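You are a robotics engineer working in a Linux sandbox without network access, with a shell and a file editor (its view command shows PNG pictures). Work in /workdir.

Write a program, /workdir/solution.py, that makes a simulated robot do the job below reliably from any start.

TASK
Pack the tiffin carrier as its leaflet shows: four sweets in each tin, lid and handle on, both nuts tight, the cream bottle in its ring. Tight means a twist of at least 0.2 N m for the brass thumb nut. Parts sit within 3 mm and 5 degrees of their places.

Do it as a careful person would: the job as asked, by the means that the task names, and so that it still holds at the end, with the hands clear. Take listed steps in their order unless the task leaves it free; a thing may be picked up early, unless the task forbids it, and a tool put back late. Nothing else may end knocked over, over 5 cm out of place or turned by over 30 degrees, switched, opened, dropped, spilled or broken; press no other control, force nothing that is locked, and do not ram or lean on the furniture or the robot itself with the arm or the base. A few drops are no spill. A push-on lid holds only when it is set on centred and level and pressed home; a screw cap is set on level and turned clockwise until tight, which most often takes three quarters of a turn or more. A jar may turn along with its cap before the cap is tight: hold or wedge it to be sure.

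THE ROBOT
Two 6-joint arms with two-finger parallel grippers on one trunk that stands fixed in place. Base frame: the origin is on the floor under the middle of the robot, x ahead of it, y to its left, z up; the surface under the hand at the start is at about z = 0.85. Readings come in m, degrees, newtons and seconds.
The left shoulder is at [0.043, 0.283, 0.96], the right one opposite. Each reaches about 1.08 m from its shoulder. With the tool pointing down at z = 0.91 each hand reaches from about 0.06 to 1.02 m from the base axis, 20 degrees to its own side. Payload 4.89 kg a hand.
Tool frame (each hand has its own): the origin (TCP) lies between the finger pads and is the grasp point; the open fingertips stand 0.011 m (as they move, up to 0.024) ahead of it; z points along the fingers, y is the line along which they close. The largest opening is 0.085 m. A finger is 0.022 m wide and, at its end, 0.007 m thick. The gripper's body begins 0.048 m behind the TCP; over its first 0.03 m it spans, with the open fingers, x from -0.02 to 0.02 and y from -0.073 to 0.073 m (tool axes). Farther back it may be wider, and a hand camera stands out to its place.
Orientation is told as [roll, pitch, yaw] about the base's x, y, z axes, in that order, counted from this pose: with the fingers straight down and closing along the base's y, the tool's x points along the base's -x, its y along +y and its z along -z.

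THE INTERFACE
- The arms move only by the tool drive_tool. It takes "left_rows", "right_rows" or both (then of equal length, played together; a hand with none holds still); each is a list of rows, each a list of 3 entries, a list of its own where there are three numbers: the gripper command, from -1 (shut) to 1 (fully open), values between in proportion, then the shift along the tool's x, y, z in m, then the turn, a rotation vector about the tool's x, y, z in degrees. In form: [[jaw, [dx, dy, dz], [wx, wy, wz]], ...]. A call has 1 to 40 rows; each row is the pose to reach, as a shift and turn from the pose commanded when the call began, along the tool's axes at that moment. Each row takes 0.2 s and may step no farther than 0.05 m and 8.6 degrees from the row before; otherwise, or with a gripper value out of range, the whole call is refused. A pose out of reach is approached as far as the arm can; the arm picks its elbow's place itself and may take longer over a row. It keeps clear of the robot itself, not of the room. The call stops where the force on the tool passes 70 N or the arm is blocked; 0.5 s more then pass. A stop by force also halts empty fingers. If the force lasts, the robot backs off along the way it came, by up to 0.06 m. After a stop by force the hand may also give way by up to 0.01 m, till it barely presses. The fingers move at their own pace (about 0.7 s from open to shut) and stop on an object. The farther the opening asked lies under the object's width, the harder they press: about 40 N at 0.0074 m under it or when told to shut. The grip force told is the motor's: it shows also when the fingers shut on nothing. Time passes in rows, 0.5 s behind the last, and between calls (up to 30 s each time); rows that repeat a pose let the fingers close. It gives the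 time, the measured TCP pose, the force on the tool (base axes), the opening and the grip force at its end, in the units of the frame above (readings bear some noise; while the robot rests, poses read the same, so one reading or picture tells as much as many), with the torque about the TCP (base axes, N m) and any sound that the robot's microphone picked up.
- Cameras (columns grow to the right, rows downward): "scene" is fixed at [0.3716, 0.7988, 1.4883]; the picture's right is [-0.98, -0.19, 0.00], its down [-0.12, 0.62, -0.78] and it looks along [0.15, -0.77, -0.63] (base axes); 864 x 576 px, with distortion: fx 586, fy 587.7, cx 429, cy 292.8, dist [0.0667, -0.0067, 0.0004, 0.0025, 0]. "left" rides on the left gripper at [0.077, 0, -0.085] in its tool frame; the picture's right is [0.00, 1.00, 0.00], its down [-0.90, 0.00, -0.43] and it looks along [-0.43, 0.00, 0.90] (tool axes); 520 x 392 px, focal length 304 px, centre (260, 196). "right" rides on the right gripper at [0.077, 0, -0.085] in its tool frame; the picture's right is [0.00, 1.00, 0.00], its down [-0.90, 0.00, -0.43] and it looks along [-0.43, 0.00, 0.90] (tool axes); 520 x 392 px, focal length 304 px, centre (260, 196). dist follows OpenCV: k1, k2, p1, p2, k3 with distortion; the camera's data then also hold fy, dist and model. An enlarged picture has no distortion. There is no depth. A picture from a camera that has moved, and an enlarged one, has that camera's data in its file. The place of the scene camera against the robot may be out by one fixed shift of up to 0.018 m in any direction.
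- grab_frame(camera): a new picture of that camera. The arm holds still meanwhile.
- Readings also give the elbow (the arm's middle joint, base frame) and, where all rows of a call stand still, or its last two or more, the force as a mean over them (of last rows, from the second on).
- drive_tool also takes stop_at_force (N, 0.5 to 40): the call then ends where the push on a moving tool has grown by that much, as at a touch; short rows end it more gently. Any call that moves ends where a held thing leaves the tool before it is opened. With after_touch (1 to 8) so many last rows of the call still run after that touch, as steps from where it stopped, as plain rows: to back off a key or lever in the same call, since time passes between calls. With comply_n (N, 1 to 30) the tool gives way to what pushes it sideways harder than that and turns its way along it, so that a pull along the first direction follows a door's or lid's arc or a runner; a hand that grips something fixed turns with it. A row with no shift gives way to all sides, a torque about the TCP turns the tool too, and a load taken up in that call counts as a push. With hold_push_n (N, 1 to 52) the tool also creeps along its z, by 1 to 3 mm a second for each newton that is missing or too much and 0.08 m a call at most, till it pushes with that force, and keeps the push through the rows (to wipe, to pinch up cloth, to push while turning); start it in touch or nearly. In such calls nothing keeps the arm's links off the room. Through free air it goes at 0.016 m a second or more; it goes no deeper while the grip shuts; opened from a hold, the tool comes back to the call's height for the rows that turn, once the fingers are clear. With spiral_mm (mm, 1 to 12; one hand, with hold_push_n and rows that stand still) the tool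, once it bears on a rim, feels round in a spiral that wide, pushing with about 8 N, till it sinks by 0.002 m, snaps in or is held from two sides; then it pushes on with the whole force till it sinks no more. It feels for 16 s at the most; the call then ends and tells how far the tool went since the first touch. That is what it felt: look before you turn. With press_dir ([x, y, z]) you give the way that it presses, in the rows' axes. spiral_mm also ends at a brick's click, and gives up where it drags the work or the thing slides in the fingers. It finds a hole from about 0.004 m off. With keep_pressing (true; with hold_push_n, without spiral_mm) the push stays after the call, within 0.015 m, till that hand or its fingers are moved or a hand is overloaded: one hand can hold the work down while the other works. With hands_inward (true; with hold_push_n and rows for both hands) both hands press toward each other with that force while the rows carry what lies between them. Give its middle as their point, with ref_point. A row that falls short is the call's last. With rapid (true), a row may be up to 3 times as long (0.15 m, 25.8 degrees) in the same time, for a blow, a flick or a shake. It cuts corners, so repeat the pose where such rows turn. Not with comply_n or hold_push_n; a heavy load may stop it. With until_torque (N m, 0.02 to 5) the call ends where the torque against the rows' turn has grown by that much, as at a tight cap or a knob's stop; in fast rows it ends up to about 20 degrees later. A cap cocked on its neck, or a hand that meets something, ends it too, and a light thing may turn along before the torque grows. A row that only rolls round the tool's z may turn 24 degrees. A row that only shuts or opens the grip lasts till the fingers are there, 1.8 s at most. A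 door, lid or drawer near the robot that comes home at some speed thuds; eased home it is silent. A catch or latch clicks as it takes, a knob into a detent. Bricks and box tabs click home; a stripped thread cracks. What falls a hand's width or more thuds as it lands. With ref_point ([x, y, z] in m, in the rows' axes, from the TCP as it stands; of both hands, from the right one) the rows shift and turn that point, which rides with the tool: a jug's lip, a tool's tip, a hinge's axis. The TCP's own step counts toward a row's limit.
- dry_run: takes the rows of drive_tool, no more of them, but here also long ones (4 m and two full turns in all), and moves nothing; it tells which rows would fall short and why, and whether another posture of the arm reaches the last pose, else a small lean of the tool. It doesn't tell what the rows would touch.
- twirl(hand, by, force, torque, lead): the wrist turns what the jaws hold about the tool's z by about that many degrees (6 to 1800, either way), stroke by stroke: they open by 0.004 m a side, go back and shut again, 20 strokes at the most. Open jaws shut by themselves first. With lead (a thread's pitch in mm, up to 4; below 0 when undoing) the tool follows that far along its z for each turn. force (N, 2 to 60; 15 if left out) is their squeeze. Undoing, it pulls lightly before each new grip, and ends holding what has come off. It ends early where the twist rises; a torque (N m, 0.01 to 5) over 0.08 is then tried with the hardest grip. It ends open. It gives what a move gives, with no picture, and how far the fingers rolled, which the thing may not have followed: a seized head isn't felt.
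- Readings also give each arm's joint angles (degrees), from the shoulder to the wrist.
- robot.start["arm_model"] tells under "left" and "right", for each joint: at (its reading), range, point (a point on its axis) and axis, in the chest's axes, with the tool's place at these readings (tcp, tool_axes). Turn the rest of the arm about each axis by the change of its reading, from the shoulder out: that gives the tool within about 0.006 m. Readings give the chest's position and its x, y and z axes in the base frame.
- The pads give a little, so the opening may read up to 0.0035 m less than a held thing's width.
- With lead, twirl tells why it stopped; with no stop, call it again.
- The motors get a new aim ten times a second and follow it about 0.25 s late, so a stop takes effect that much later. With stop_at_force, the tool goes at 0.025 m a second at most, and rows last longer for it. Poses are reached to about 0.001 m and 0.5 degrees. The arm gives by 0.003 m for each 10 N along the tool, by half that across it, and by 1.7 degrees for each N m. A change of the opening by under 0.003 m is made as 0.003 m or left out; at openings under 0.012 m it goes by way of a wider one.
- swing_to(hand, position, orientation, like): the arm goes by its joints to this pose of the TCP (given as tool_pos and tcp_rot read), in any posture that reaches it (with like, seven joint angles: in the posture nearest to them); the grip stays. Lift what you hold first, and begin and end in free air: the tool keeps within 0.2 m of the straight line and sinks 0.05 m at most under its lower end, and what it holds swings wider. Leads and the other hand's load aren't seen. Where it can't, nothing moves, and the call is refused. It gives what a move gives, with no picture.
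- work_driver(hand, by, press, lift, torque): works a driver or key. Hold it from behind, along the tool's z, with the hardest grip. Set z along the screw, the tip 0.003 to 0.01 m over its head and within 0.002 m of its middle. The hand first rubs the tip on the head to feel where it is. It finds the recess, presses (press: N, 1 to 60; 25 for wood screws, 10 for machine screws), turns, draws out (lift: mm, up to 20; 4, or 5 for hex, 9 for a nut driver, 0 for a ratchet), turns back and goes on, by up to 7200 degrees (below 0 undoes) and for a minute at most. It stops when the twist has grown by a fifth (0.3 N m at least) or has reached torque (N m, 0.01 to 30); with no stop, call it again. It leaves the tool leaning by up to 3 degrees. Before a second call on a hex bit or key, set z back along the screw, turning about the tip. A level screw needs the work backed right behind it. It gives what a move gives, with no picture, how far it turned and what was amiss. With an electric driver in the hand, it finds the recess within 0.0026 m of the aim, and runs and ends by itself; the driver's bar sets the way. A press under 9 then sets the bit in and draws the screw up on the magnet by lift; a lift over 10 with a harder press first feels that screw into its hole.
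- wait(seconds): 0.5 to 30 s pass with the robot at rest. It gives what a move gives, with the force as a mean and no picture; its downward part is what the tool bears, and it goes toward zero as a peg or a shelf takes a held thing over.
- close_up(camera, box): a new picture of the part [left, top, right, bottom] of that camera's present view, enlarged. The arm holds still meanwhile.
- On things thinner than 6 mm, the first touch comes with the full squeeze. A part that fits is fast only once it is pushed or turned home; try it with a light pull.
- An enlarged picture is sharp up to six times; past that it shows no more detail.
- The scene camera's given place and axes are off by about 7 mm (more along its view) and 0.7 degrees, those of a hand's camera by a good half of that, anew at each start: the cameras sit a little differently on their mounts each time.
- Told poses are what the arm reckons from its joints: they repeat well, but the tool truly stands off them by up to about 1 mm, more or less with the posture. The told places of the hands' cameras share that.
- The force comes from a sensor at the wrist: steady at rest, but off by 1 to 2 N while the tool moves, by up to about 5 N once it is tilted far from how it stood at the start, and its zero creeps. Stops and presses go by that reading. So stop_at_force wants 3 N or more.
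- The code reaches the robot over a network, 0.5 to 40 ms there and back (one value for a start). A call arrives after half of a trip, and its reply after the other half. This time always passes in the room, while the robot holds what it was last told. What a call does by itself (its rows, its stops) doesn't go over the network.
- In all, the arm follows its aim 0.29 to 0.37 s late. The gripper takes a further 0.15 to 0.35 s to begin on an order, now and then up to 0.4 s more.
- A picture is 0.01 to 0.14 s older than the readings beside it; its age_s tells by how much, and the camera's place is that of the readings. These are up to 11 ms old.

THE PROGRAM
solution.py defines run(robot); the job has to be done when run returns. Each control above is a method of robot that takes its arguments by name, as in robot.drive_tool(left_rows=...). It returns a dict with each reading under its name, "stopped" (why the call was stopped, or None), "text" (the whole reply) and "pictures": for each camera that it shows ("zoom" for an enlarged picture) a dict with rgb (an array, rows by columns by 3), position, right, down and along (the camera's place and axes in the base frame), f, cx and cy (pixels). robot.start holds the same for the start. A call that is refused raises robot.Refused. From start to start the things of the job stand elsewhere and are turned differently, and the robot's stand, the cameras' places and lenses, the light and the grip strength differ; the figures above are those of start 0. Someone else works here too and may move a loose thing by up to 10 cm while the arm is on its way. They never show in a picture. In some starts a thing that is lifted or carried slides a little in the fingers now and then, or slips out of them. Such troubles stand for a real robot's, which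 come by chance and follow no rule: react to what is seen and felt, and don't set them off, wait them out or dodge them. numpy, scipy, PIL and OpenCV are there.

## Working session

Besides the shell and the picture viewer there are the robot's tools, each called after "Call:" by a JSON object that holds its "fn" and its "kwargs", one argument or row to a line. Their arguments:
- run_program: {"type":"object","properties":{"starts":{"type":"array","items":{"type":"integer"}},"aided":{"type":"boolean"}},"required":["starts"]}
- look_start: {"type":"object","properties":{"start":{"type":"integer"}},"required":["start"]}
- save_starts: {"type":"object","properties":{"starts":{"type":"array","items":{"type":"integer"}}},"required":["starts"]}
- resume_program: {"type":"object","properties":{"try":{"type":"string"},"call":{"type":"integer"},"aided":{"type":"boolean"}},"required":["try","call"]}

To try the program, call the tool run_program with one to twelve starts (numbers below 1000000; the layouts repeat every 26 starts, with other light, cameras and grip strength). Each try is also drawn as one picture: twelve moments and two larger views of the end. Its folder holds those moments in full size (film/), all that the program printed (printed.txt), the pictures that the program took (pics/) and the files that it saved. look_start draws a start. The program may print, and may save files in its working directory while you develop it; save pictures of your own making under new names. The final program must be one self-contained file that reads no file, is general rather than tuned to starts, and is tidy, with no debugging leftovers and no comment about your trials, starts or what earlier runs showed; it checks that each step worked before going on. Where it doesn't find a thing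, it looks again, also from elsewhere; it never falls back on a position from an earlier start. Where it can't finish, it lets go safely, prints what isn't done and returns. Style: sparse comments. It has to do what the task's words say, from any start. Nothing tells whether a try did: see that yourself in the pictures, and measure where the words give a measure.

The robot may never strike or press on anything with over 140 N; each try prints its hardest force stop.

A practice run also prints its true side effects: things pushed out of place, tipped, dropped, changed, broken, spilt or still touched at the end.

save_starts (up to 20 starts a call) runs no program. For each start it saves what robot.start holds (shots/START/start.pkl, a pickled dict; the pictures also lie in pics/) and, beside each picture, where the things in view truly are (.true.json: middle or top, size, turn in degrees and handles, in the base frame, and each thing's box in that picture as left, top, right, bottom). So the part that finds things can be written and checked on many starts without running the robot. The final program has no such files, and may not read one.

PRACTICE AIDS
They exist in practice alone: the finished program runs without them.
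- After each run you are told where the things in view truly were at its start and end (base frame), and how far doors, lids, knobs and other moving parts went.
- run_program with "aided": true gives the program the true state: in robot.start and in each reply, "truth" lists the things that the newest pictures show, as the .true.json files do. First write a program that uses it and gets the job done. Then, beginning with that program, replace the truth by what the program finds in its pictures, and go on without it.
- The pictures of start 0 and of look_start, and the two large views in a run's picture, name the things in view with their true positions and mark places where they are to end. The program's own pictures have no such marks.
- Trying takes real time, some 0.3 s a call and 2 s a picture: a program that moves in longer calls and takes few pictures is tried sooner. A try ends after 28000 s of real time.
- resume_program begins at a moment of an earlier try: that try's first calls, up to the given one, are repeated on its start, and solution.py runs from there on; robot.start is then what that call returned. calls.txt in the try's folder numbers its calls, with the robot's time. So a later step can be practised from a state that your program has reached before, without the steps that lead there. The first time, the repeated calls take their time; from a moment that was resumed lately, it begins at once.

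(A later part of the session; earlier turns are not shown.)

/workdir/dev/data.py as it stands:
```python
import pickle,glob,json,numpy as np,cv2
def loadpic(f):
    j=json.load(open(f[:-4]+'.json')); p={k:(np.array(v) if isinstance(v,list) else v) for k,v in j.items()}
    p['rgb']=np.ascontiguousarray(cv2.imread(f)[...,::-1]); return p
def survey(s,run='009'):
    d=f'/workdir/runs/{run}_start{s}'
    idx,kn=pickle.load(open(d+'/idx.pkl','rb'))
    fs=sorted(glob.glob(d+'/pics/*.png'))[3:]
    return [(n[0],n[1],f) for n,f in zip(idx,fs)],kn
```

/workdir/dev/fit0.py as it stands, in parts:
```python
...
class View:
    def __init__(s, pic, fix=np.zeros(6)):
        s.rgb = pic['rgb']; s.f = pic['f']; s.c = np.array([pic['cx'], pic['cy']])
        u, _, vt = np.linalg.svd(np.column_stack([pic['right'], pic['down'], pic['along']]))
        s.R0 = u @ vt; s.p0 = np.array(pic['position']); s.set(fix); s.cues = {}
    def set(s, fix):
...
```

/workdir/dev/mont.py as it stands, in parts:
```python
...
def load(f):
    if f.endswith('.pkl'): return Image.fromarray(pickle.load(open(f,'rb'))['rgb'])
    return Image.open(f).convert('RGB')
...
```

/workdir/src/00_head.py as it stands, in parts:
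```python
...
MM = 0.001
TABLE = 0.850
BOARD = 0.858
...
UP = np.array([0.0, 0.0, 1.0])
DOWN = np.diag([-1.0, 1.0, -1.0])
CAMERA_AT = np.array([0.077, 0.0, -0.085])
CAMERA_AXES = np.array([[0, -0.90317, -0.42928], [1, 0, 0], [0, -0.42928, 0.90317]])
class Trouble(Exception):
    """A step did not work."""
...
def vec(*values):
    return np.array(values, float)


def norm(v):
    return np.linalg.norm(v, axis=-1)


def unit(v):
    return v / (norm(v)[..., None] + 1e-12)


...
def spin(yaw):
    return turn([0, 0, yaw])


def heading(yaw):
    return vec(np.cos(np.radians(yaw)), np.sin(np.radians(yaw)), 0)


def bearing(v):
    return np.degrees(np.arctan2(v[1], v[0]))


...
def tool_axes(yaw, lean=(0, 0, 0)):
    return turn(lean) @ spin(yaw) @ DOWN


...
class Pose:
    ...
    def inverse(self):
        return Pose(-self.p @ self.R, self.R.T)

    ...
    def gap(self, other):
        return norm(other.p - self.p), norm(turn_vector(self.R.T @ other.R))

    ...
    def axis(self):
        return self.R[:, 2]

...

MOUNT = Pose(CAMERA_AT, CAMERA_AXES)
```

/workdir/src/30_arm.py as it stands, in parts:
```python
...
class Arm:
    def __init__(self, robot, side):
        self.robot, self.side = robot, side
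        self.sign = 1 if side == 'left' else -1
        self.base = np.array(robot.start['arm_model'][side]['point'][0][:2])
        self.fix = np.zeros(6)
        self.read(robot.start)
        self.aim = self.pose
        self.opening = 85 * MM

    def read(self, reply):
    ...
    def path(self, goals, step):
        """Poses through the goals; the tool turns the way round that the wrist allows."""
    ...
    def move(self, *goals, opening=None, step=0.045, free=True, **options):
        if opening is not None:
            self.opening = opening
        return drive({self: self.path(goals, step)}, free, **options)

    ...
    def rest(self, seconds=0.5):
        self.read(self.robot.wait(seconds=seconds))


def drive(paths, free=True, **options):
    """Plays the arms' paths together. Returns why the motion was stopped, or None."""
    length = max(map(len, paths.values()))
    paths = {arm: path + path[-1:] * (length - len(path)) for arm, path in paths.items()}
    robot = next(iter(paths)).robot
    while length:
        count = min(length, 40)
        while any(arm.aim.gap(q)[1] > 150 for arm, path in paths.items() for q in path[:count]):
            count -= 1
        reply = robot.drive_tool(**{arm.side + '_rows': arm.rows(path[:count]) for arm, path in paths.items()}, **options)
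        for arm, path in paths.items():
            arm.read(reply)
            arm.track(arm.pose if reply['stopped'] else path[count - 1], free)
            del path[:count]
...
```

View /workdir/pics/m1.png

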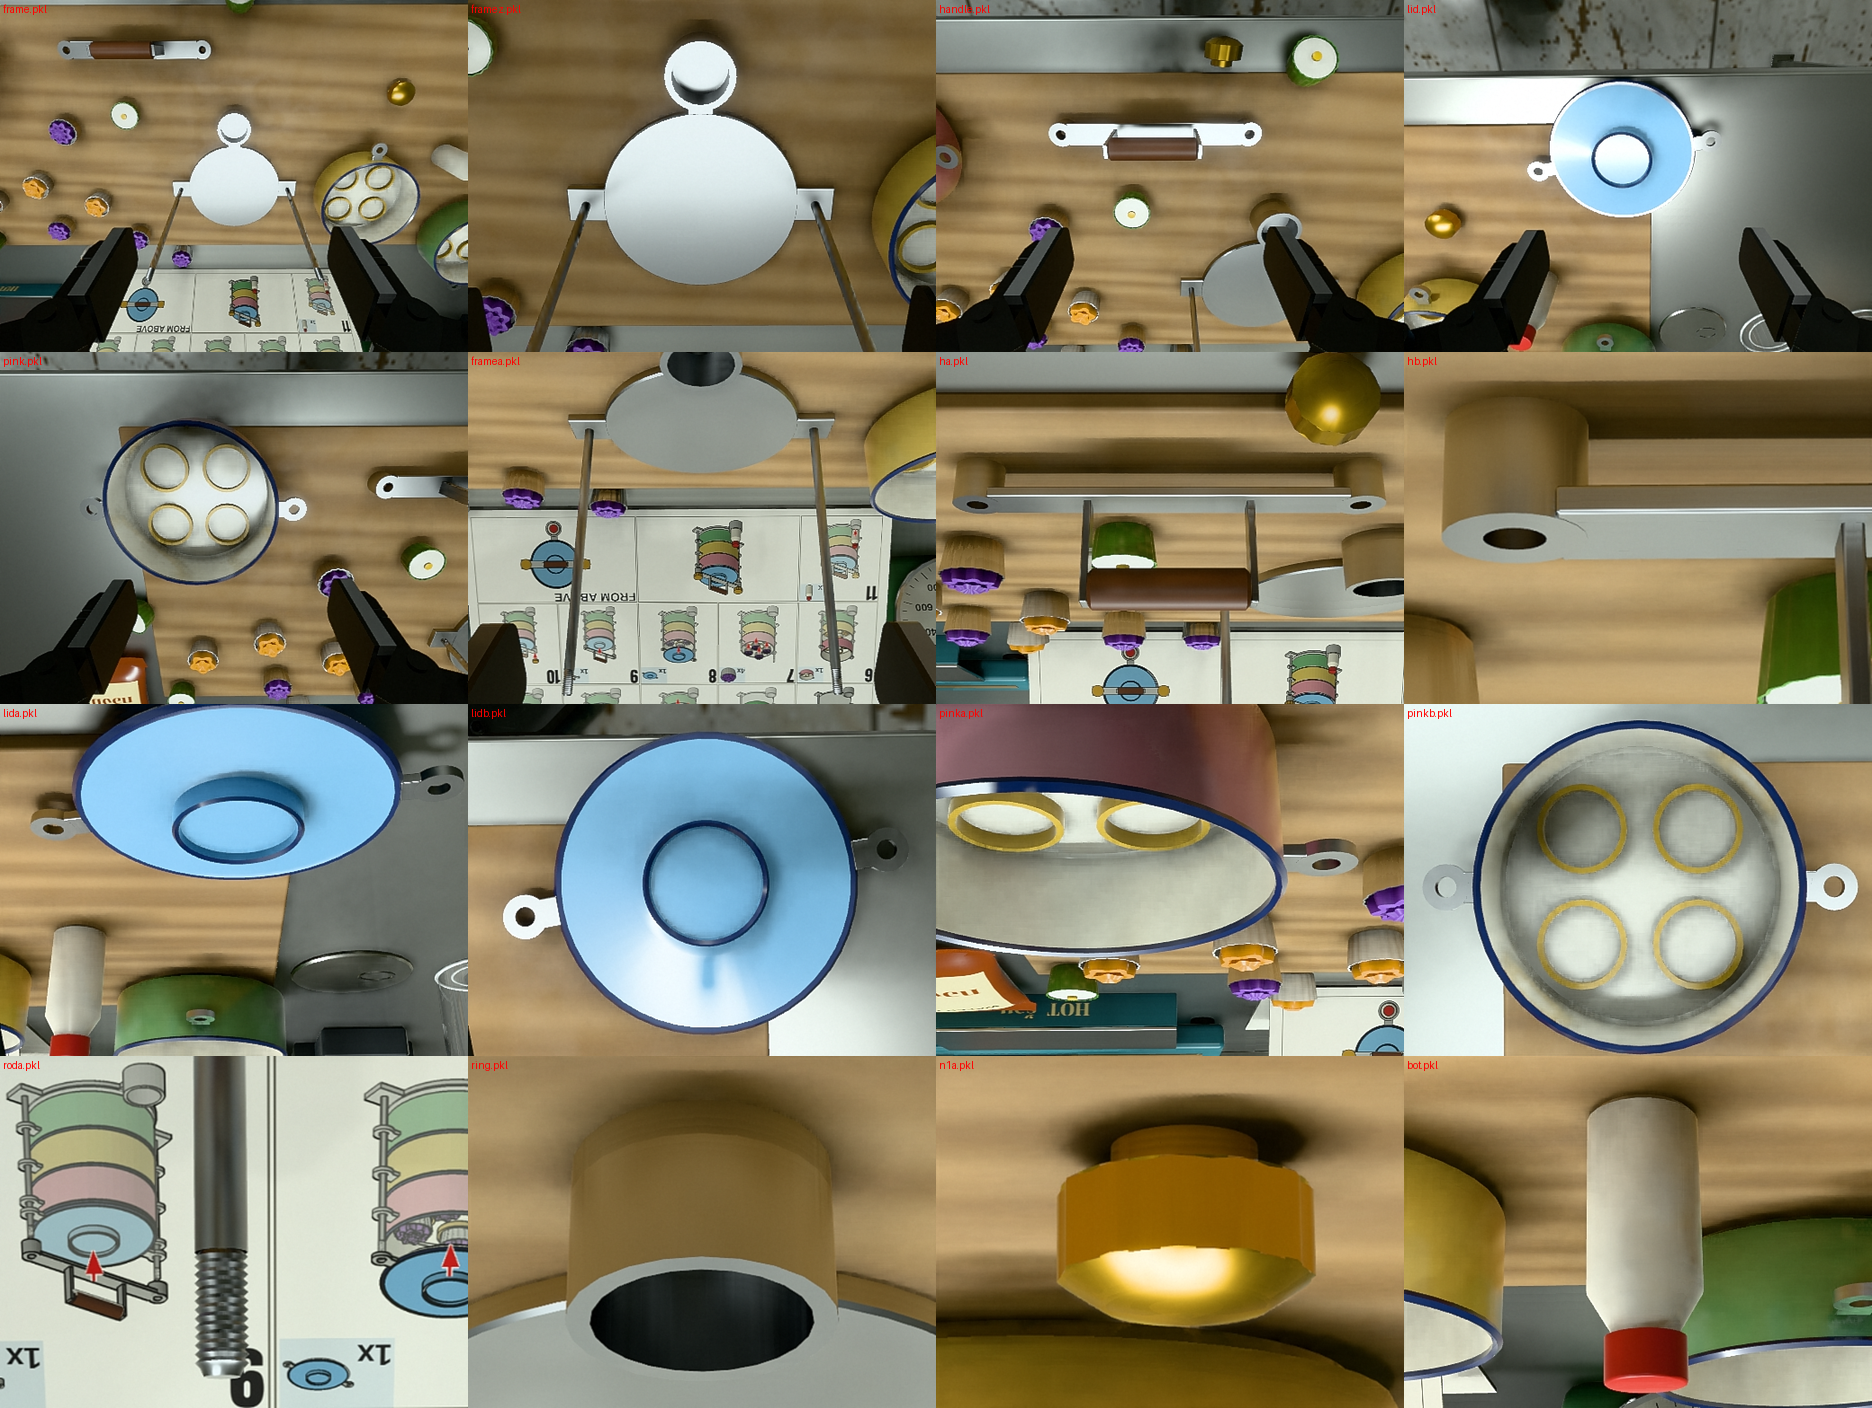

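View /workdir/pics/m2.png

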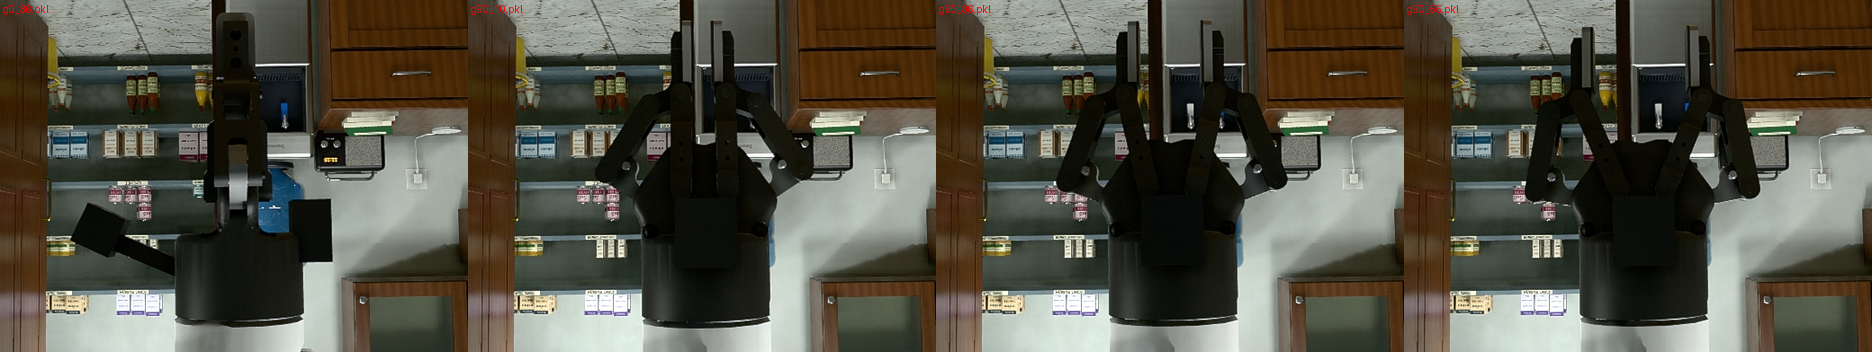

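```bash
cd /workdir/src
cat > 10_shapes.py <<'EOF'

# ---------------------------------------------------------------- shapes (millimetres, from each thing's own base)

EDGE_CUES = ('any', 'blue', 'gold', 'steel', 'dark')


def curve(points, tangent, normal, cue, foot=0, radius=0):
    table = np.zeros((len(points), 12))
    table[:, :3], table[:, 3:6], table[:, 6:9] = points * MM, tangent, normal
    table[:, 9:] = EDGE_CUES.index(cue), foot * MM, radius * MM
    return table


def circle(centre, radius, count, cue='any', side=1, foot=0, span=(0, 360)):
    """A level edge; its cue colour lies inside (side 1) or outside (side -1). A wall reaches foot below it."""
    angle = np.radians(span[0] + (np.arange(count) + 0.5) / count * (span[1] - span[0]))
    radial = np.column_stack([np.cos(angle), np.sin(angle), 0 * angle])
    return curve(vec(*centre) + radius * radial, np.cross(UP, radial), side * radial, cue, foot)


def line(a, b, count, normal, cue='any', radius=0):
    a, b = vec(*a), vec(*b)
    return curve(a + (np.arange(count)[:, None] + 0.5) / count * (b - a), unit(b - a), normal, cue, radius=radius)


def bar(a, b, count, radius, cue='any'):
    return np.vstack([line(a, b, count, (0, 0, 0), cue, side * radius) for side in (1, -1)])


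def both_ends(*curves):
    half = np.vstack(curves)
    other = half.copy()
    other[:, [0, 1, 3, 4, 6, 7]] *= -1
    return np.vstack([half, other])


class Outline:
    """The edges of a large part. hides tells which points the part itself covers."""

    def __init__(self, *curves, hides=None):
        self.table, self.hides = np.vstack(curves), hides

    def edges(self, eye):
        points, tangent, normal = self.table[:, :3], self.table[:, 3:6], self.table[:, 6:9]
        cue, foot, radius = self.table[:, 9:].T
        across = unit(np.cross(tangent, eye - points))
        wall_shows = ((eye - points) * normal).sum(1) > 0
        points = points + radius[:, None] * across - (foot * wall_shows)[:, None] * UP
        normal = normal + np.sign(radius)[:, None] * across
        shown = np.ones(len(points), bool) if self.hides is None else ~self.hides(points, eye)
        return points, tangent, normal, cue.astype(int), shown


def crossing(points, eye, z):
    return points + (eye - points) * ((z - points[:, 2]) / (eye[2] - points[:, 2]))[:, None]


def tin_hides(points, eye):
    at_rim = norm(crossing(points, eye, 48 * MM)[:, :2])
    return (points[:, 2] < 40 * MM) & np.where(points[:, 2] < 20 * MM, at_rim > 57 * MM, at_rim < 64 * MM)


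def handle_hides(points, eye):
    at_grip = crossing(points, eye, 50 * MM)
    return (points[:, 2] < 30 * MM) & (abs(at_grip[:, 0]) < 36 * MM) & (abs(at_grip[:, 1]) < 11 * MM)


def lugs(z, radius=9.0):
    return both_ends(circle((75, 0, z), 4, 16), circle((75, 0, z), radius, 16, span=(-120, 120)))


ROD, ROD_TOP = 75 * MM, 175 * MM
SLOTS = [(x, y) for x in (24.5, -24.5) for y in (24.5, -24.5)]
TIN_RIM = np.vstack([circle((0, 0, 47), 62.4, 72, 'blue'), circle((0, 0, 47), 59.5, 72, 'blue', -1)])
TIN_RINGS = np.vstack([circle((x, y, 14), r, 20, 'gold', side, 5) for x, y in SLOTS for r, side in ((18.8, 1), (16.6, -1))])
TIN = Outline(TIN_RIM, TIN_RINGS, lugs(38.5), hides=tin_hides)
LID = Outline(circle((0, 0, 8), 62.5, 60, 'blue'), circle((0, 0, 8), 60, 48, 'dark', -1),
              circle((0, 0, 20), 25, 28, 'dark'), circle((0, 0, 20), 22.5, 28, 'dark', -1), lugs(8))
HANDLE = Outline(lugs(16, 9.4), both_ends(line((-68, 8.75, 16), (68, 8.75, 16), 30, (0, 1, 0))),
                 bar((-29, 0, 50), (29, 0, 50), 14, 8), hides=handle_hides)
BOTTLE_RING = np.vstack([circle((0, 93, 25), 20, 24), circle((0, 93, 25), 16.5, 24)])
FRAME = Outline(both_ends(circle((0, 0, 5), 62.5, 30, span=(12, 168)), line((63, 11, 5), (86, 11, 5), 6, (0, 1, 0)),
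                          line((63, -11, 5), (86, -11, 5), 6, (0, -1, 0)), line((86.5, -10, 5), (86.5, 10, 5), 6, (1, 0, 0))),
                BOTTLE_RING)


class Lathe:
    """A small round part, given by its convex profile (radius, height) from the bottom up."""

    def __init__(self, profile, rims, walls):
        self.profile = np.array(profile) * MM
        self.height, self.radius = self.profile[-1, 1], self.profile[:, 0].max()
        self.profile[:, 1] -= self.height / 2
        self.rims, self.walls = rims, walls
        self.slope = unit(np.diff(self.profile, axis=0))
        self.facing = self.slope[:, ::-1] * [1, -1]

    def local(self, across, along):
        """Edge points for eyes at these distances across and along the axis, the eye lying toward +x."""
        across, along = across[:, None], along[:, None]
        parts = []

        def faces(k, angle):
            (r, z), (nr, nz) = self.profile[k], self.facing[k]
            return nr * (across * np.cos(angle) - r) + nz * (along - z) > 0

        for k, count in self.rims:
            angle = (np.arange(count) + 0.5) * 2 * np.pi / count + 0 * across
            r, z = self.profile[k]
            cos, sin = np.cos(angle), np.sin(angle)
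            parts.append((r * cos, r * sin, z + 0 * cos, -sin, cos, 0 * cos, faces(k - 1, angle) | faces(k, angle)))
        for k, count in self.walls:
            (r, z), (nr, nz), (dr, dz) = self.profile[k], self.facing[k], self.slope[k]
            graze = (nr * r - nz * (along - z)) / (nr * across + 1e-9)
            r, z = np.linspace(self.profile[k], self.profile[k + 1], count + 2)[1:-1].T
            cos = np.clip(graze, -1, 1) + 0 * r
            for sin in (np.sqrt(1 - cos ** 2), -np.sqrt(1 - cos ** 2)):
                parts.append((r * cos, r * sin, z + 0 * cos, dr * cos, dr * sin, dz + 0 * cos, abs(cos) < 0.9))
        columns = [np.concatenate(column, 1) for column in zip(*parts)]
        return np.stack(columns[:3], -1), np.stack(columns[3:6], -1), columns[6]

    def edges(self, eye):
        points, tangent, shown = (a[0] for a in self.local(norm(eye[None, :2]), eye[2:]))
        R = spin(bearing(eye))
        normal = np.cross(tangent, eye @ R - points)
        return points @ R.T, tangent @ R.T, unit(normal) @ R.T, np.zeros(len(points), int), shown

    def depth(self, axis):
        """How far the part reaches below its middle when its axis stands so."""
        return np.max(self.profile[:, 0] * norm(axis[..., None, :2]) - self.profile[:, 1] * axis[..., 2:], -1)

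EOF
cat > 20_vision.py <<'EOF'

# ---------------------------------------------------------------- pictures

def fingertip(opening):
    return np.interp(opening / MM, [5, 20, 36, 45, 60, 85], [24, 23.8, 22.7, 21.5, 18.9, 10.6]) * MM


def gripper_boxes(opening):
    """The hand as boxes (x0, x1, y0, y1, z0, z1) in the tool frame: first the fingers, then the rest."""
    h, tip = opening / MM / 2, fingertip(opening) / MM
    finger = [(-11, 11, h, h + 7, tip - 38, tip), (-8, 8, h, h + 14, tip - 45, tip - 8),
              (-19.5, 19.5, h, h + 21, tip - 62, tip - 37), (-14, 14, h, h + 36, tip - 62, tip - 41),
              (-14, 14, h, min(60 + h / 3, 74), -90, tip - 60)]
    mirrored = [(a, b, -d, -c, e, f) for a, b, c, d, e, f in finger]
    body = [(-20, 20, -42, 42, -110, -48), (-38, 38, -38, 38, -200, -98), (-55, -29, -17, 17, -118, -82),
            (38, 96, -14, 14, -125, -82)]
    return np.array(finger + mirrored + body) * MM


class View:
    """A picture from a hand camera, with the camera's mounting error corrected."""

    def __init__(self, picture, fix, opening):
        u, _, vt = np.linalg.svd(np.column_stack([picture['right'], picture['down'], picture['along']]))
        self.told = Pose(picture['position'], u @ vt)
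        self.rgb, self.focal = np.ascontiguousarray(picture['rgb']), picture['f']
        self.centre = vec(picture['cx'], picture['cy']) - 0.5
        self.correct(fix)
        self.cache = {}
        self.clear = np.zeros(self.rgb.shape[:2], np.uint8)
        self.clear[3:-3, 3:-3] = 1
        tool = self.told @ MOUNT.inverse()
        for box in gripper_boxes(opening)[:10]:
            corners = np.array(list(itertools.product(*(box.reshape(3, 2) + [-MM, MM]))))
            outline = cv2.convexHull(np.clip(self.project(tool(corners)), -9000, 9000).astype(np.int32))
            cv2.fillConvexPoly(self.clear, outline, 0)

    def correct(self, fix):
        self.camera = self.told @ Pose(fix[:3], Rotation.from_rotvec(fix[3:]).as_matrix())

    def project(self, points):
        d = self.camera.local(points)
        return self.centre + self.focal * d[..., :2] / np.maximum(d[..., 2:], 0.01)

    def scale(self, point):
        """Pixels to the metre at this point."""
        return self.focal / max(self.camera.local(point)[2], 0.01)

    def sample(self, image, pixels, border=cv2.BORDER_CONSTANT):
        flat = pixels.reshape(-1, 2).astype(np.float32)
        padded = np.zeros((-(-len(flat) // 1024) * 1024 or 1024, 2), np.float32)
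        padded[:len(flat)] = flat
        values = cv2.remap(image, padded.reshape(-1, 1024, 2), None, cv2.INTER_LINEAR, borderMode=border)
        return values.reshape(len(padded), -1)[:len(flat)].reshape(pixels.shape[:-1] + image.shape[2:])

    def sees(self, points):
        return self.sample(self.clear, self.project(points)) > 0

    def cue(self, name):
        if name not in self.cache:
            rgb = self.rgb.astype(np.float32)
            r, g, b = np.moveaxis(rgb, 2, 0)
            level = rgb.mean(2) + 20
            if name == 'any':
                image = np.dstack([0.7 * np.log(level), (r - g) / level, ((r + g) / 2 - b) / level])
            else:
                image = {'blue': (b - r) / level - 0.5 * np.log(level), 'gold': ((r + g) / 2 - b) / level,
                         'steel': (b - r) / level, 'dark': -np.log(level)}[name][..., None]
            self.cache[name] = image
        return self.cache[name]

    def colours(self):
        """Hue (degrees), saturation and brightness."""
        if 'hsv' not in self.cache:
            self.cache['hsv'] = cv2.cvtColor(cv2.GaussianBlur(self.rgb, (0, 0), 1).astype(np.float32) / 255, cv2.COLOR_RGB2HSV)
        return self.cache['hsv']


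def edge_field(image, blur, faint):
    """Edge directions as doubled-angle vectors: of length near one on a clear edge, zero on plain ground."""
    image = cv2.GaussianBlur(image, (0, 0), blur)
    gx, gy = (cv2.Sobel(image, cv2.CV_32F, *order, scale=blur / 8) for order in ((1, 0), (0, 1)))
    xx, yy, xy = (gx * gx).sum(2), (gy * gy).sum(2), (gx * gy).sum(2)
    return np.dstack([yy - xx, -2 * xy]) / (xx + yy + faint ** 2)[..., None]


def doubled(direction):
    x, y = np.moveaxis(unit(direction), -1, 0)
    return np.stack([x * x - y * y, 2 * x * y], -1)


def find_edges(view, pixels, normal, cue, reach):
    """The offset along the normal to the best edge near each pixel, and how strong that edge is."""
    blur = max(1.0, reach / 8)
    margin = int(2 * blur) + 1
    steps = np.arange(-int(reach) - margin, int(reach) + margin + 1)
    sideways = normal[:, ::-1] * [1, -1] * 1.5 * blur
    grid = (pixels[:, None, None] + steps[:, None, None] * normal[:, None, None]
            + vec(-1, 0, 1)[:, None] * sideways[:, None, None])
    slope = np.zeros(grid.shape[:2])
    for k in np.unique(cue):
        profile = view.sample(view.cue(EDGE_CUES[k]), grid[cue == k], cv2.BORDER_REPLICATE).mean(2)
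        fall = -blur * gaussian_filter1d(profile, blur, axis=1, order=1, mode='nearest')
        slope[cue == k] = fall[..., 0] if k else norm(fall)
    peak = (slope >= np.roll(slope, 1, 1)) & (slope >= np.roll(slope, -1, 1)) & (abs(steps) <= reach)
    merit = np.sqrt(np.maximum(slope, 0)) * np.exp(-0.5 * (steps / reach) ** 2) * peak
    best = np.clip(merit.argmax(1), 1, len(steps) - 2)
    before, at, after = (slope[np.arange(len(best)), best + d] for d in (-1, 0, 1))
    offset = steps[best] + np.clip(0.5 * (before - after) / np.minimum(before - 2 * at + after, -1e-9), -1, 1)
    return offset, at * (merit.max(1) > 0)


def observe(shape, pose, view, reach):
    """Pairs the shape's visible edge points with edges of the picture."""
    points, tangent, normal, cue, shown = shape.edges(pose.local(view.camera.p))
    shown = shown & view.sees(pose(points))
    points, tangent, normal, cue = (a[shown] for a in (points, tangent, normal, cue))
    pixels = view.project(pose(points))
    across = unit(view.project(pose(points + 1e-4 * tangent)) - pixels)[:, ::-1] * [1, -1]
    across *= np.where((across * (view.project(pose(points + 1e-4 * normal)) - pixels)).sum(1) < 0, -1, 1)[:, None]
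    offset, strength = find_edges(view, pixels, across, cue, max(reach * view.scale(pose.p), 2.0))
    return points, pixels + offset[:, None] * across, across, strength > 0.012


def misfit(pose, view, points, found, across):
    """Edge errors in metres, and how they change with the pose and with the camera's mounting."""
    world = pose(points)
    d = view.camera.local(world)
    error = ((view.project(world) - found) * across).sum(1) * d[:, 2] / view.focal
    pull = np.column_stack([across, -(across * d[:, :2]).sum(1) / d[:, 2]])
    push = pull @ view.camera.R.T
    return error, np.hstack([push, np.cross(world - pose.p, push), -pull, -np.cross(d, pull)])


def fit(shape, start, views, slack, reaches=(4, 2, 1), fix=None):
    """Fits a shape to edges in several views. slack: the doubt about start (mm and degrees, base axes).

    Returns the pose and the share of its edges that were met. A camera correction, if given, is refined in place."""
    doubt = np.r_[np.array(slack[:3]) * MM, np.radians(slack[3:]), [5 * MM] * 3, [0.012] * 3]
    size = 6 if fix is None else 12
    x = np.zeros(12)
    if fix is not None:
        x[6:] = fix
    pose, share = start, 0.0
    for reach in np.array(reaches) * MM:
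        seen = [observe(shape, pose, view, reach) for view in views]
        good = np.concatenate([s[3] for s in seen])
        if good.sum() < 8:
            return pose, 0.0
        grain = np.concatenate([np.full(len(s[0]), 1 / view.scale(pose.p)) for s, view in zip(seen, views)])
        for _ in range(4):
            error, slope = map(np.concatenate, zip(*(misfit(pose, view, *s[:3]) for s, view in zip(seen, views))))
            width = np.maximum(reach / 4, 0.6 * grain)
            weight = good / (width ** 2 + error ** 2) / 6
            J = slope[:, :size] * doubt[:size]
            x[:size] -= doubt[:size] * np.linalg.solve(J.T @ (J * weight[:, None]) + np.eye(size),
                                                       J.T @ (weight * error) + x[:size] / doubt[:size])
            pose = Pose(start.p + x[:3], Rotation.from_rotvec(x[3:6]).as_matrix() @ start.R)
            if fix is not None:
                fix[:] = x[6:]
                for view in views:
                    view.correct(fix)
        share = np.mean(good & (abs(error) < np.maximum(reach / 2, grain)))
    return pose, share


# ---------------------------------------------------------------- the table from above

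CELL = 2 * MM
GRID = np.stack(np.meshgrid(np.arange(0.16, 1.0, CELL), np.arange(-0.7, 0.7, CELL), [0.0]), -1)[:, :, 0]


def from_above(view, image, z):
    pixels = view.project(GRID + z * UP)
    return view.sample(image, pixels, cv2.BORDER_REPLICATE), view.sample(view.clear, pixels)


def mean_map(maps):
    total = sum(image * clear[..., None] for image, clear in maps)
    return (total / np.maximum(sum(clear for _, clear in maps), 1)[..., None]).astype(np.float32)


class Map:
    """Several views laid over each other at a chosen height."""

    def __init__(self, views):
        self.views, self.levels = views, {}

    def edges(self, z):
        if z not in self.levels:
            maps = [from_above(view, view.cue('any'), z) for view in self.views]
            fields = [(edge_field(image, 0.7, 0.03), cv2.erode(clear, np.ones((5, 5)))) for image, clear in maps]
            self.levels[z] = cv2.GaussianBlur(mean_map(fields), (0, 0), 0.8)
        return self.levels[z]

    def colour(self, test, z):
        return mean_map([from_above(view, test(view.colours())[..., None].astype(np.float32), z) for view in self.views])[..., 0][..., 0]

EOF
cd ../dev; cat > lib.py <<'EOF'
import glob, os, sys, json, pickle, time
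_src = ''.join(open(f).read() for f in sorted(glob.glob('/workdir/src/*.py')))
open('/tmp/sol_mod.py', 'w').write(_src)
sys.path.insert(0, '/tmp')
from sol_mod import *
import sol_mod as S
from data import loadpic, survey
np.set_printoptions(precision=2, suppress=True, linewidth=200)
def overlay(view, items, scale=1, mask=True):
    im = cv2.resize(view.rgb, None, fx=scale, fy=scale, interpolation=cv2.INTER_CUBIC if scale > 1 else cv2.INTER_AREA)
    if mask:
        c = cv2.resize(view.clear, im.shape[1::-1], interpolation=cv2.INTER_NEAREST)
        im[cv2.morphologyEx(c, cv2.MORPH_GRADIENT, np.ones((2, 2))) > 0] = (0, 255, 255)
    for shape, pose in items:
        P, T, N, cue, shown = shape.edges(pose.local(view.camera.p))
        for u in view.project(pose(P[shown])):
            if abs(u).max() < 3000: cv2.circle(im, tuple(np.round(((u + .5) * scale - .5) * 16).astype(int)), 16, (255, 0, 0), -1, cv2.LINE_AA, 4)
    return im
def label(im, text):
    cv2.putText(im, text, (2, 12), 0, 0.42, (255, 255, 255), 3); cv2.putText(im, text, (2, 12), 0, 0.42, (200, 0, 0), 1); return im
def sheet(ims, cols, out='/workdir/pics/m1.png'):
    ims = list(ims)
    while len(ims) % cols: ims.append(0 * ims[0])
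    cv2.imwrite(out, np.vstack([np.hstack(ims[i:i + cols]) for i in range(0, len(ims), cols)])[..., ::-1])
EOF
cat > t1.py <<'EOF'
from lib import *
F=pickle.load(open('fix.pkl','rb'))
ims=[]
for n,w in (('033',.032),('037',.043),('070',.0116)):
    v=View(loadpic(f'../runs/010_start0/pics/{n}_zoom.png'),F[0,'right'],w); ims.append(overlay(v,[]))
v=View(pickle.load(open('../runs/003_start0/pink.pkl','rb')),F[0,'right'],.085)
p,s=fit(TIN,Pose([.495,-.359,.858],spin(90)),[v],(5,5,2,2,2,5));print(p.p,p.yaw,s); ims.append(overlay(v,[(TIN,p)]))
sheet(ims,4)
EOF
export OMP_NUM_THREADS=1; python3 t1.py
```

```text
[ 0.49 -0.36  0.86] 89.92641676204939 0.9426229508196722
```

View /workdir/pics/m1.png

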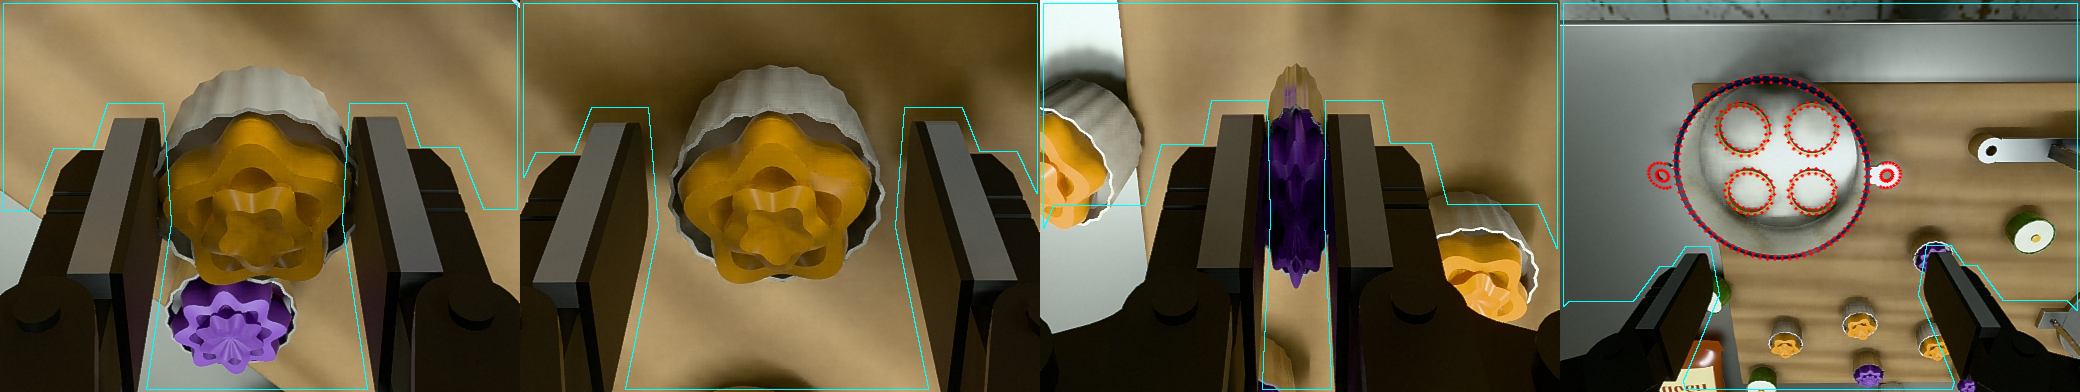

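```bash
cd /workdir/src
sed -i 's/(-19.5, 19.5, h, h + 21, tip - 62, tip - 37), (-14, 14, h, h + 36, tip - 62, tip - 41),/(-19.5, 19.5, h + 3, h + 21, tip - 62, tip - 37), (-14, 14, h + 3, h + 36, tip - 62, tip - 41),/; s/(-14, 14, h, min(60 + h \/ 3, 74), -90, tip - 60)/(-14, 14, h + 3, min(60 + h \/ 3, 74), -90, tip - 60)/' 20_vision.py
python3 - <<'EOF'
s=open('20_vision.py').read()
i=s.index('    def colour(self, test, z):')
s=s[:i]+'''    def colour(self, test, z):
        maps = [from_above(view, test(view.colours()).astype(np.float32), z) for view in self.views]
        return mean_map([(image[..., None], clear) for image, clear in maps])[..., 0]

    def match(self, shape, yaws):
        """For every cell, how well the shape fits there at its best yaw, and that yaw."""
        points, tangent = shape.edges(10 * UP)[:2]
        levels = np.round(points[:, 2] / (8 * MM))
        half = int(norm(points[:, :2]).max() / CELL) + 2
        scores = np.zeros((len(yaws),) + GRID.shape[:2], np.float32)
        for score, yaw in zip(scores, yaws):
            cells = np.round(points @ spin(yaw).T / CELL).astype(int) + half
            for level in np.unique(levels):
                at = levels == level
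                field = self.edges(round(BOARD + points[at, 2].mean(), 3))
                kernel = np.zeros((2 * half + 1, 2 * half + 1, 2), np.float32)
                np.add.at(kernel, (cells[at, 1], cells[at, 0]), doubled((tangent[at] @ spin(yaw).T)[:, :2]) / len(points))
                score += sum(cv2.filter2D(field[..., c], -1, kernel[..., c]) for c in (0, 1))
        return scores.max(0), np.array(yaws)[scores.argmax(0)]


def tint(low, high, pale, strong=1.01, dark=0.08):
    """A test for pixels whose hue lies from low to high and whose saturation lies from pale to strong."""
    return lambda hsv: (((hsv[..., 0] - low) % 360 <= high - low) & (hsv[..., 1] >= pale) & (hsv[..., 1] < strong)
                        & (hsv[..., 2] > dark))


WOOD = tint(20, 48, 0.27, dark=0.2)
BLUE = tint(180, 250, 0.15)
PURPLE = tint(250, 320, 0.25)
GREEN = tint(62, 150, 0.35)
RED = tint(-20, 12, 0.45)
AMBER = tint(22, 56, 0.42)
WHITE = tint(0, 360, 0, 0.3, 0.3)


def peaks(score, spacing, least):
    """Cells of local best scores, the best first."""
    rows, columns = np.nonzero((score == maximum_filter(score, int(spacing / CELL))) & (score > least))
    return sorted(zip(rows, columns), key=lambda cell: -score[cell])


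class Board:
    """The wooden board; its middle and axes are those of pose."""

    def __init__(self, wood):
        wood = cv2.morphologyEx((wood > 0.5).astype(np.uint8), cv2.MORPH_OPEN, np.ones((7, 7)))
        count, labels, stats, _ = cv2.connectedComponentsWithStats(wood)
        if count < 2 or stats[1:, 4].max() * CELL ** 2 < 0.06:
            raise Trouble('the board was not seen')
        points = GRID[np.isin(labels, 1 + np.nonzero(stats[1:, 4] > 0.15 * stats[1:, 4].max())[0])]
        boxes = []
        for yaw in np.arange(-10, 10.1, 0.5):
            low, high = np.percentile(points @ spin(yaw), [0.7, 99.3], axis=0)
            boxes.append((np.prod((high - low)[:2]), yaw, (low + high) / 2, (high - low) / 2))
        _, yaw, middle, half = min(boxes, key=lambda box: box[0])
        self.pose, self.half = Pose(spin(yaw) @ middle + BOARD * UP, spin(yaw)), half[:2] * 1.016

    def inset(self, points):
        """How far inside the board's edge the points lie."""
        return (self.half - abs(self.pose.local(points)[..., :2])).min(-1)

    def ground(self, points):
        return np.where(self.inset(points) > 0, BOARD, TABLE)

'''
open('20_vision.py','w').write(s)
EOF
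cd ../dev; cat > t2.py <<'EOF'
from lib import *
ims=[]
for s in range(26,35):
    idx,kn=survey(s)
    vs=[View(loadpic(f),np.zeros(6),.085) for n,h,f in idx if n=='first']
    t=time.time(); m=Map(vs); b=Board(m.colour(WOOD,BOARD))
    out=f'{s} board {b.pose.p[:2]*1e3} {b.pose.yaw:.1f} {b.half*1e3}'
    items=[]
    for name,shape,yaws,n in (('tin',TIN,range(0,180,10),5),('lid',LID,range(0,180,10),3),('frame',FRAME,range(60,121,5),3),('handle',HANDLE,range(0,180,4),3)):
        sc,yw=m.match(shape,list(yaws))
        sc[b.inset(GRID)<-0.1]=0
        pk=peaks(sc,0.08,0.0)[:n]
        out+=f' {name} '+' '.join('%.2f'%sc[c] for c in pk)
        items+=[(shape,Pose(GRID[c]+BOARD*UP,spin(yw[c]))) for c in pk[:n-2]]
    print(out,'%.1fs'%(time.time()-t))
    if s in (26,29,30): ims+=[overlay(v,items,1,False) for v in vs]
sheet([im[100:] for im in ims],2)
EOF
python3 t2.py
```

```text
26 board [607. -14.] 0.0 [163.58 392.18] tin 0.60 0.56 0.52 0.26 0.17 lid 0.69 0.35 0.32 frame 0.55 0.42 0.38 handle 0.51 0.37 0.36 6.9s
27 board [505.56 -23.74] 1.0 [164.31 396.27] tin 0.52 0.51 0.42 0.30 0.18 lid 0.71 0.29 0.25 frame 0.45 0.40 0.34 handle 0.57 0.37 0.33 6.8s
28 board [ 500.69 -127.9 ] 1.0 [161.01 394.27] tin 0.54 0.53 0.44 0.19 0.19 lid 0.65 0.30 0.28 frame 0.61 0.36 0.32 handle 0.59 0.37 0.33 7.3s
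29 board [653. -20.] 0.0 [163.58 400.3 ] tin 0.62 0.53 0.48 0.31 0.17 lid 0.67 0.31 0.30 frame 0.51 0.47 0.34 handle 0.57 0.41 0.35 6.9s
30 board [552. -75.] 0.0 [162.56 391.16] tin 0.68 0.50 0.44 0.23 0.17 lid 0.57 0.33 0.32 frame 0.41 0.36 0.32 handle 0.63 0.35 0.34 6.7s
31 board [552.47 -63.61] 0.5 [161.89 394.87] tin 0.59 0.47 0.46 0.22 0.16 lid 0.56 0.28 0.25 frame 0.44 0.41 0.27 handle 0.55 0.35 0.35 6.6s
32 board [605.35 -25.89] 1.0 [163.02 394.87] tin 0.59 0.56 0.43 0.22 0.17 lid 0.63 0.44 0.33 frame 0.42 0.39 0.36 handle 0.48 0.43 0.40 6.4s
33 board [554.11 -26.22] -0.5 [161.48 394.73] tin 0.53 0.45 0.44 0.22 0.17 lid 0.54 0.28 0.25 frame 0.39 0.34 0.30 handle 0.40 0.37 0.33 6.2s
34 board [505.09 -22.76] 1.0 [161.14 398.45] tin 0.61 0.58 0.45 0.27 0.17 lid 0.72 0.34 0.31 frame 0.44 0.42 0.35 handle 0.58 0.39 0.34 6.3s
```

View /workdir/pics/m1.png

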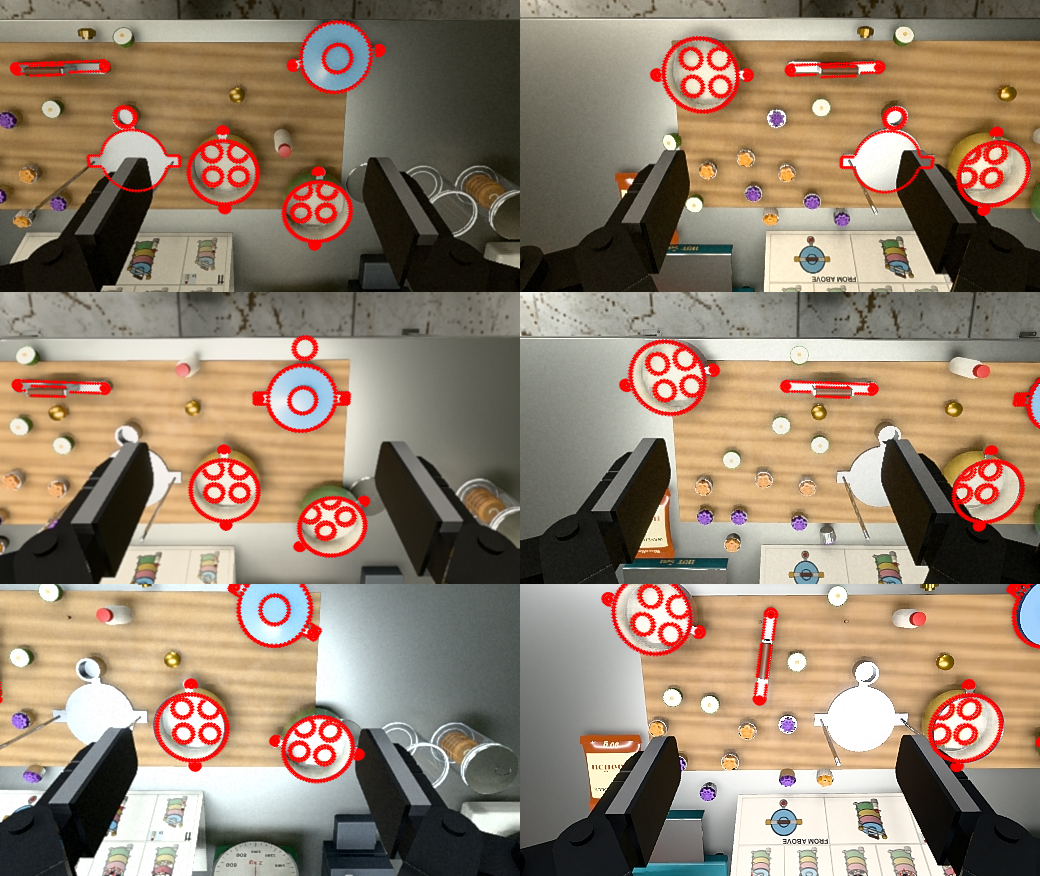

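```bash
cd /workdir/src
python3 - <<'EOF'
s=open('30_arm.py').read()
s=s.replace('''        self.read(self.robot.wait(seconds=seconds))
''','''        self.read(self.robot.wait(seconds=seconds))

    def look(self, box=None):
        if box is None:
            picture = self.robot.grab_frame(camera=self.side)['pictures'][self.side]
        else:
            picture = self.robot.close_up(camera=self.side, box=[int(round(v)) for v in box])['pictures']['zoom']
        return View(picture, self.fix, self.width)

    def look_at(self, point, radius):
        """An enlarged picture of what lies within radius of the point."""
        d = (self.pose @ MOUNT @ correction(self.fix)).local(point)
        half = PICTURE / 2 * np.clip(radius / max(d[2], 0.01) * self.focal / (PICTURE[1] / 2), 1 / 6, 1)
        middle = np.clip(PICTURE / 2 + self.focal * d[:2] / max(d[2], 0.01), half, PICTURE - half)
        return self.look(np.r_[middle - half, middle + half])
''')
s=s.replace('''        self.fix = np.zeros(6)
''','''        self.focal = robot.start['pictures'][side]['f']
        self.fix = np.zeros(6)
''')
s+='''
def pitched(yaw, pitch):
    """Tool axes whose camera looks pitch degrees closer to straight down than with upright fingers."""
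    return tool_axes(yaw, heading(yaw + 90) * pitch)


def camera_over(point, R):
    return Pose(point - R @ CAMERA_AT, R)


def aimed_at(target, R, height, aside=(0, 0)):
    """The tool pose at this height whose camera has the target in the middle of its picture, or that far aside."""
    sight = R @ CAMERA_AXES @ vec(*aside, 1)
    eye_height = height + (R @ CAMERA_AT)[2]
    return camera_over(target + sight * (eye_height - target[2]) / sight[2], R)

'''
open('30_arm.py','w').write(s)
s=open('00_head.py').read()
s=s.replace("CAMERA_AT =","PICTURE = np.array([520, 392])\nCAMERA_AT =")
s=s.replace('''MOUNT = Pose(CAMERA_AT, CAMERA_AXES)
''','''MOUNT = Pose(CAMERA_AT, CAMERA_AXES)


def correction(six):
    return Pose(six[:3], Rotation.from_rotvec(six[3:]).as_matrix())
''')
open('00_head.py','w').write(s)
s=open('20_vision.py').read()
s=s.replace("self.told @ Pose(fix[:3], Rotation.from_rotvec(fix[3:]).as_matrix())","self.told @ correction(fix)")
open('20_vision.py','w').write(s)
EOF
cat > ../dev/exp_survey.py <<'EOF'
import pickle
def run(robot):
    arms = [Arm(robot, 'left'), Arm(robot, 'right')]
    log = []; known = {}; tag = ['first']
    def note(r):
        for t in (r['truth'] if isinstance(r['truth'], list) else r['truth']['things']):
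            known.setdefault((t['name'], tuple(t['centre'])), dict(t, first=r['time']))['last'] = r['time']
        return r
    note(robot.start)
    for nm in ('grab_frame', 'close_up'):
        def wrapf(f):
            def g(**k):
                r = note(f(**k)); log.append((tag[0], k['camera'])); return r
            return g
        setattr(robot, nm, wrapf(getattr(robot, nm)))
    drive({a: a.path([camera_over(vec(0.42, 0.22 * a.sign, 1.40), pitched(0, 13))], 0.045) for a in arms})
    m = Map([a.look() for a in arms]); board = Board(m.colour(WOOD, BOARD))
    sc, yw = m.match(TIN, range(0, 180, 10)); sc[board.inset(GRID) < -0.1] = 0
    tins = [Pose(GRID[c] + BOARD * UP, spin(yw[c])) for c in peaks(sc, 0.1, 0.2)[:3]]
    out = {}
    arms[1].move(Pose([0.4, -0.47, 1.15], DOWN))
    for a in arms:
        tin = min(tins, key=lambda t: norm(t.p - board.pose(vec(0, 0.2 * a.sign, 0))))
        X = tin.p + 0.03 * UP; tag[0] = 'cal'; views = []
        for yaw, pitch, z, aside in ((0, 15, 1.25, (0.4 * a.sign, -0.3)), (-75, 15, 1.10, (0, 0)), (-60, -5, 1.07, (-0.3, -0.2)), (0, 15, 1.07, (0, 0)),
                                     (0, -20, 1.07, (0, 0)), (60, -5, 1.07, (0.3, -0.2)), (75, 15, 1.10, (0, 0))):
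            g = aimed_at(X, pitched(yaw, pitch), z, aside); a.move(g)
            if g.gap(a.pose)[0] > 0.002: print('short', yaw, pitch, g.gap(a.pose))
            views.append(a.look_at(X, 0.085))
        tin, _ = fit(Outline(TIN_RIM), tin, views, (10, 10, 3, 2, 2, 0.01), (12, 6, 3), a.fix)
        tin, share = fit(TIN, tin, views, (3, 3, 3, 2, 2, 10), (4, 2, 1, 0.6), a.fix)
        print(a.side, (tin.p * 1e3).round(1), round(share, 2), (a.fix[:3] * 1e3).round(1), np.degrees(a.fix[3:]).round(2))
        out[a.side] = a.fix.copy()
        for k, (x, y) in enumerate(((-0.15, 0.08), (0.08, 0.08), (0.08, 0.36), (-0.15, 0.36))):
            a.move(camera_over(board.pose(vec(x, y * a.sign, 0.38)), pitched(0, 15)))
            tag[0] = f'sv{k}'; a.look(); tag[0] = f'tile{k}'
            for i in range(3):
                for j in range(3): a.look([160 * j, 120 * i, 160 * j + 200, 120 * i + 151])
        a.move(Pose([0.4, 0.47 * a.sign, 1.15], DOWN))
    pickle.dump((log, list(known.values()), out), open('idx.pkl', 'wb'))
EOF
cat 00_head.py 10_shapes.py 20_vision.py 30_arm.py ../dev/exp_survey.py > ../solution.py
```

```text
(no output)
```

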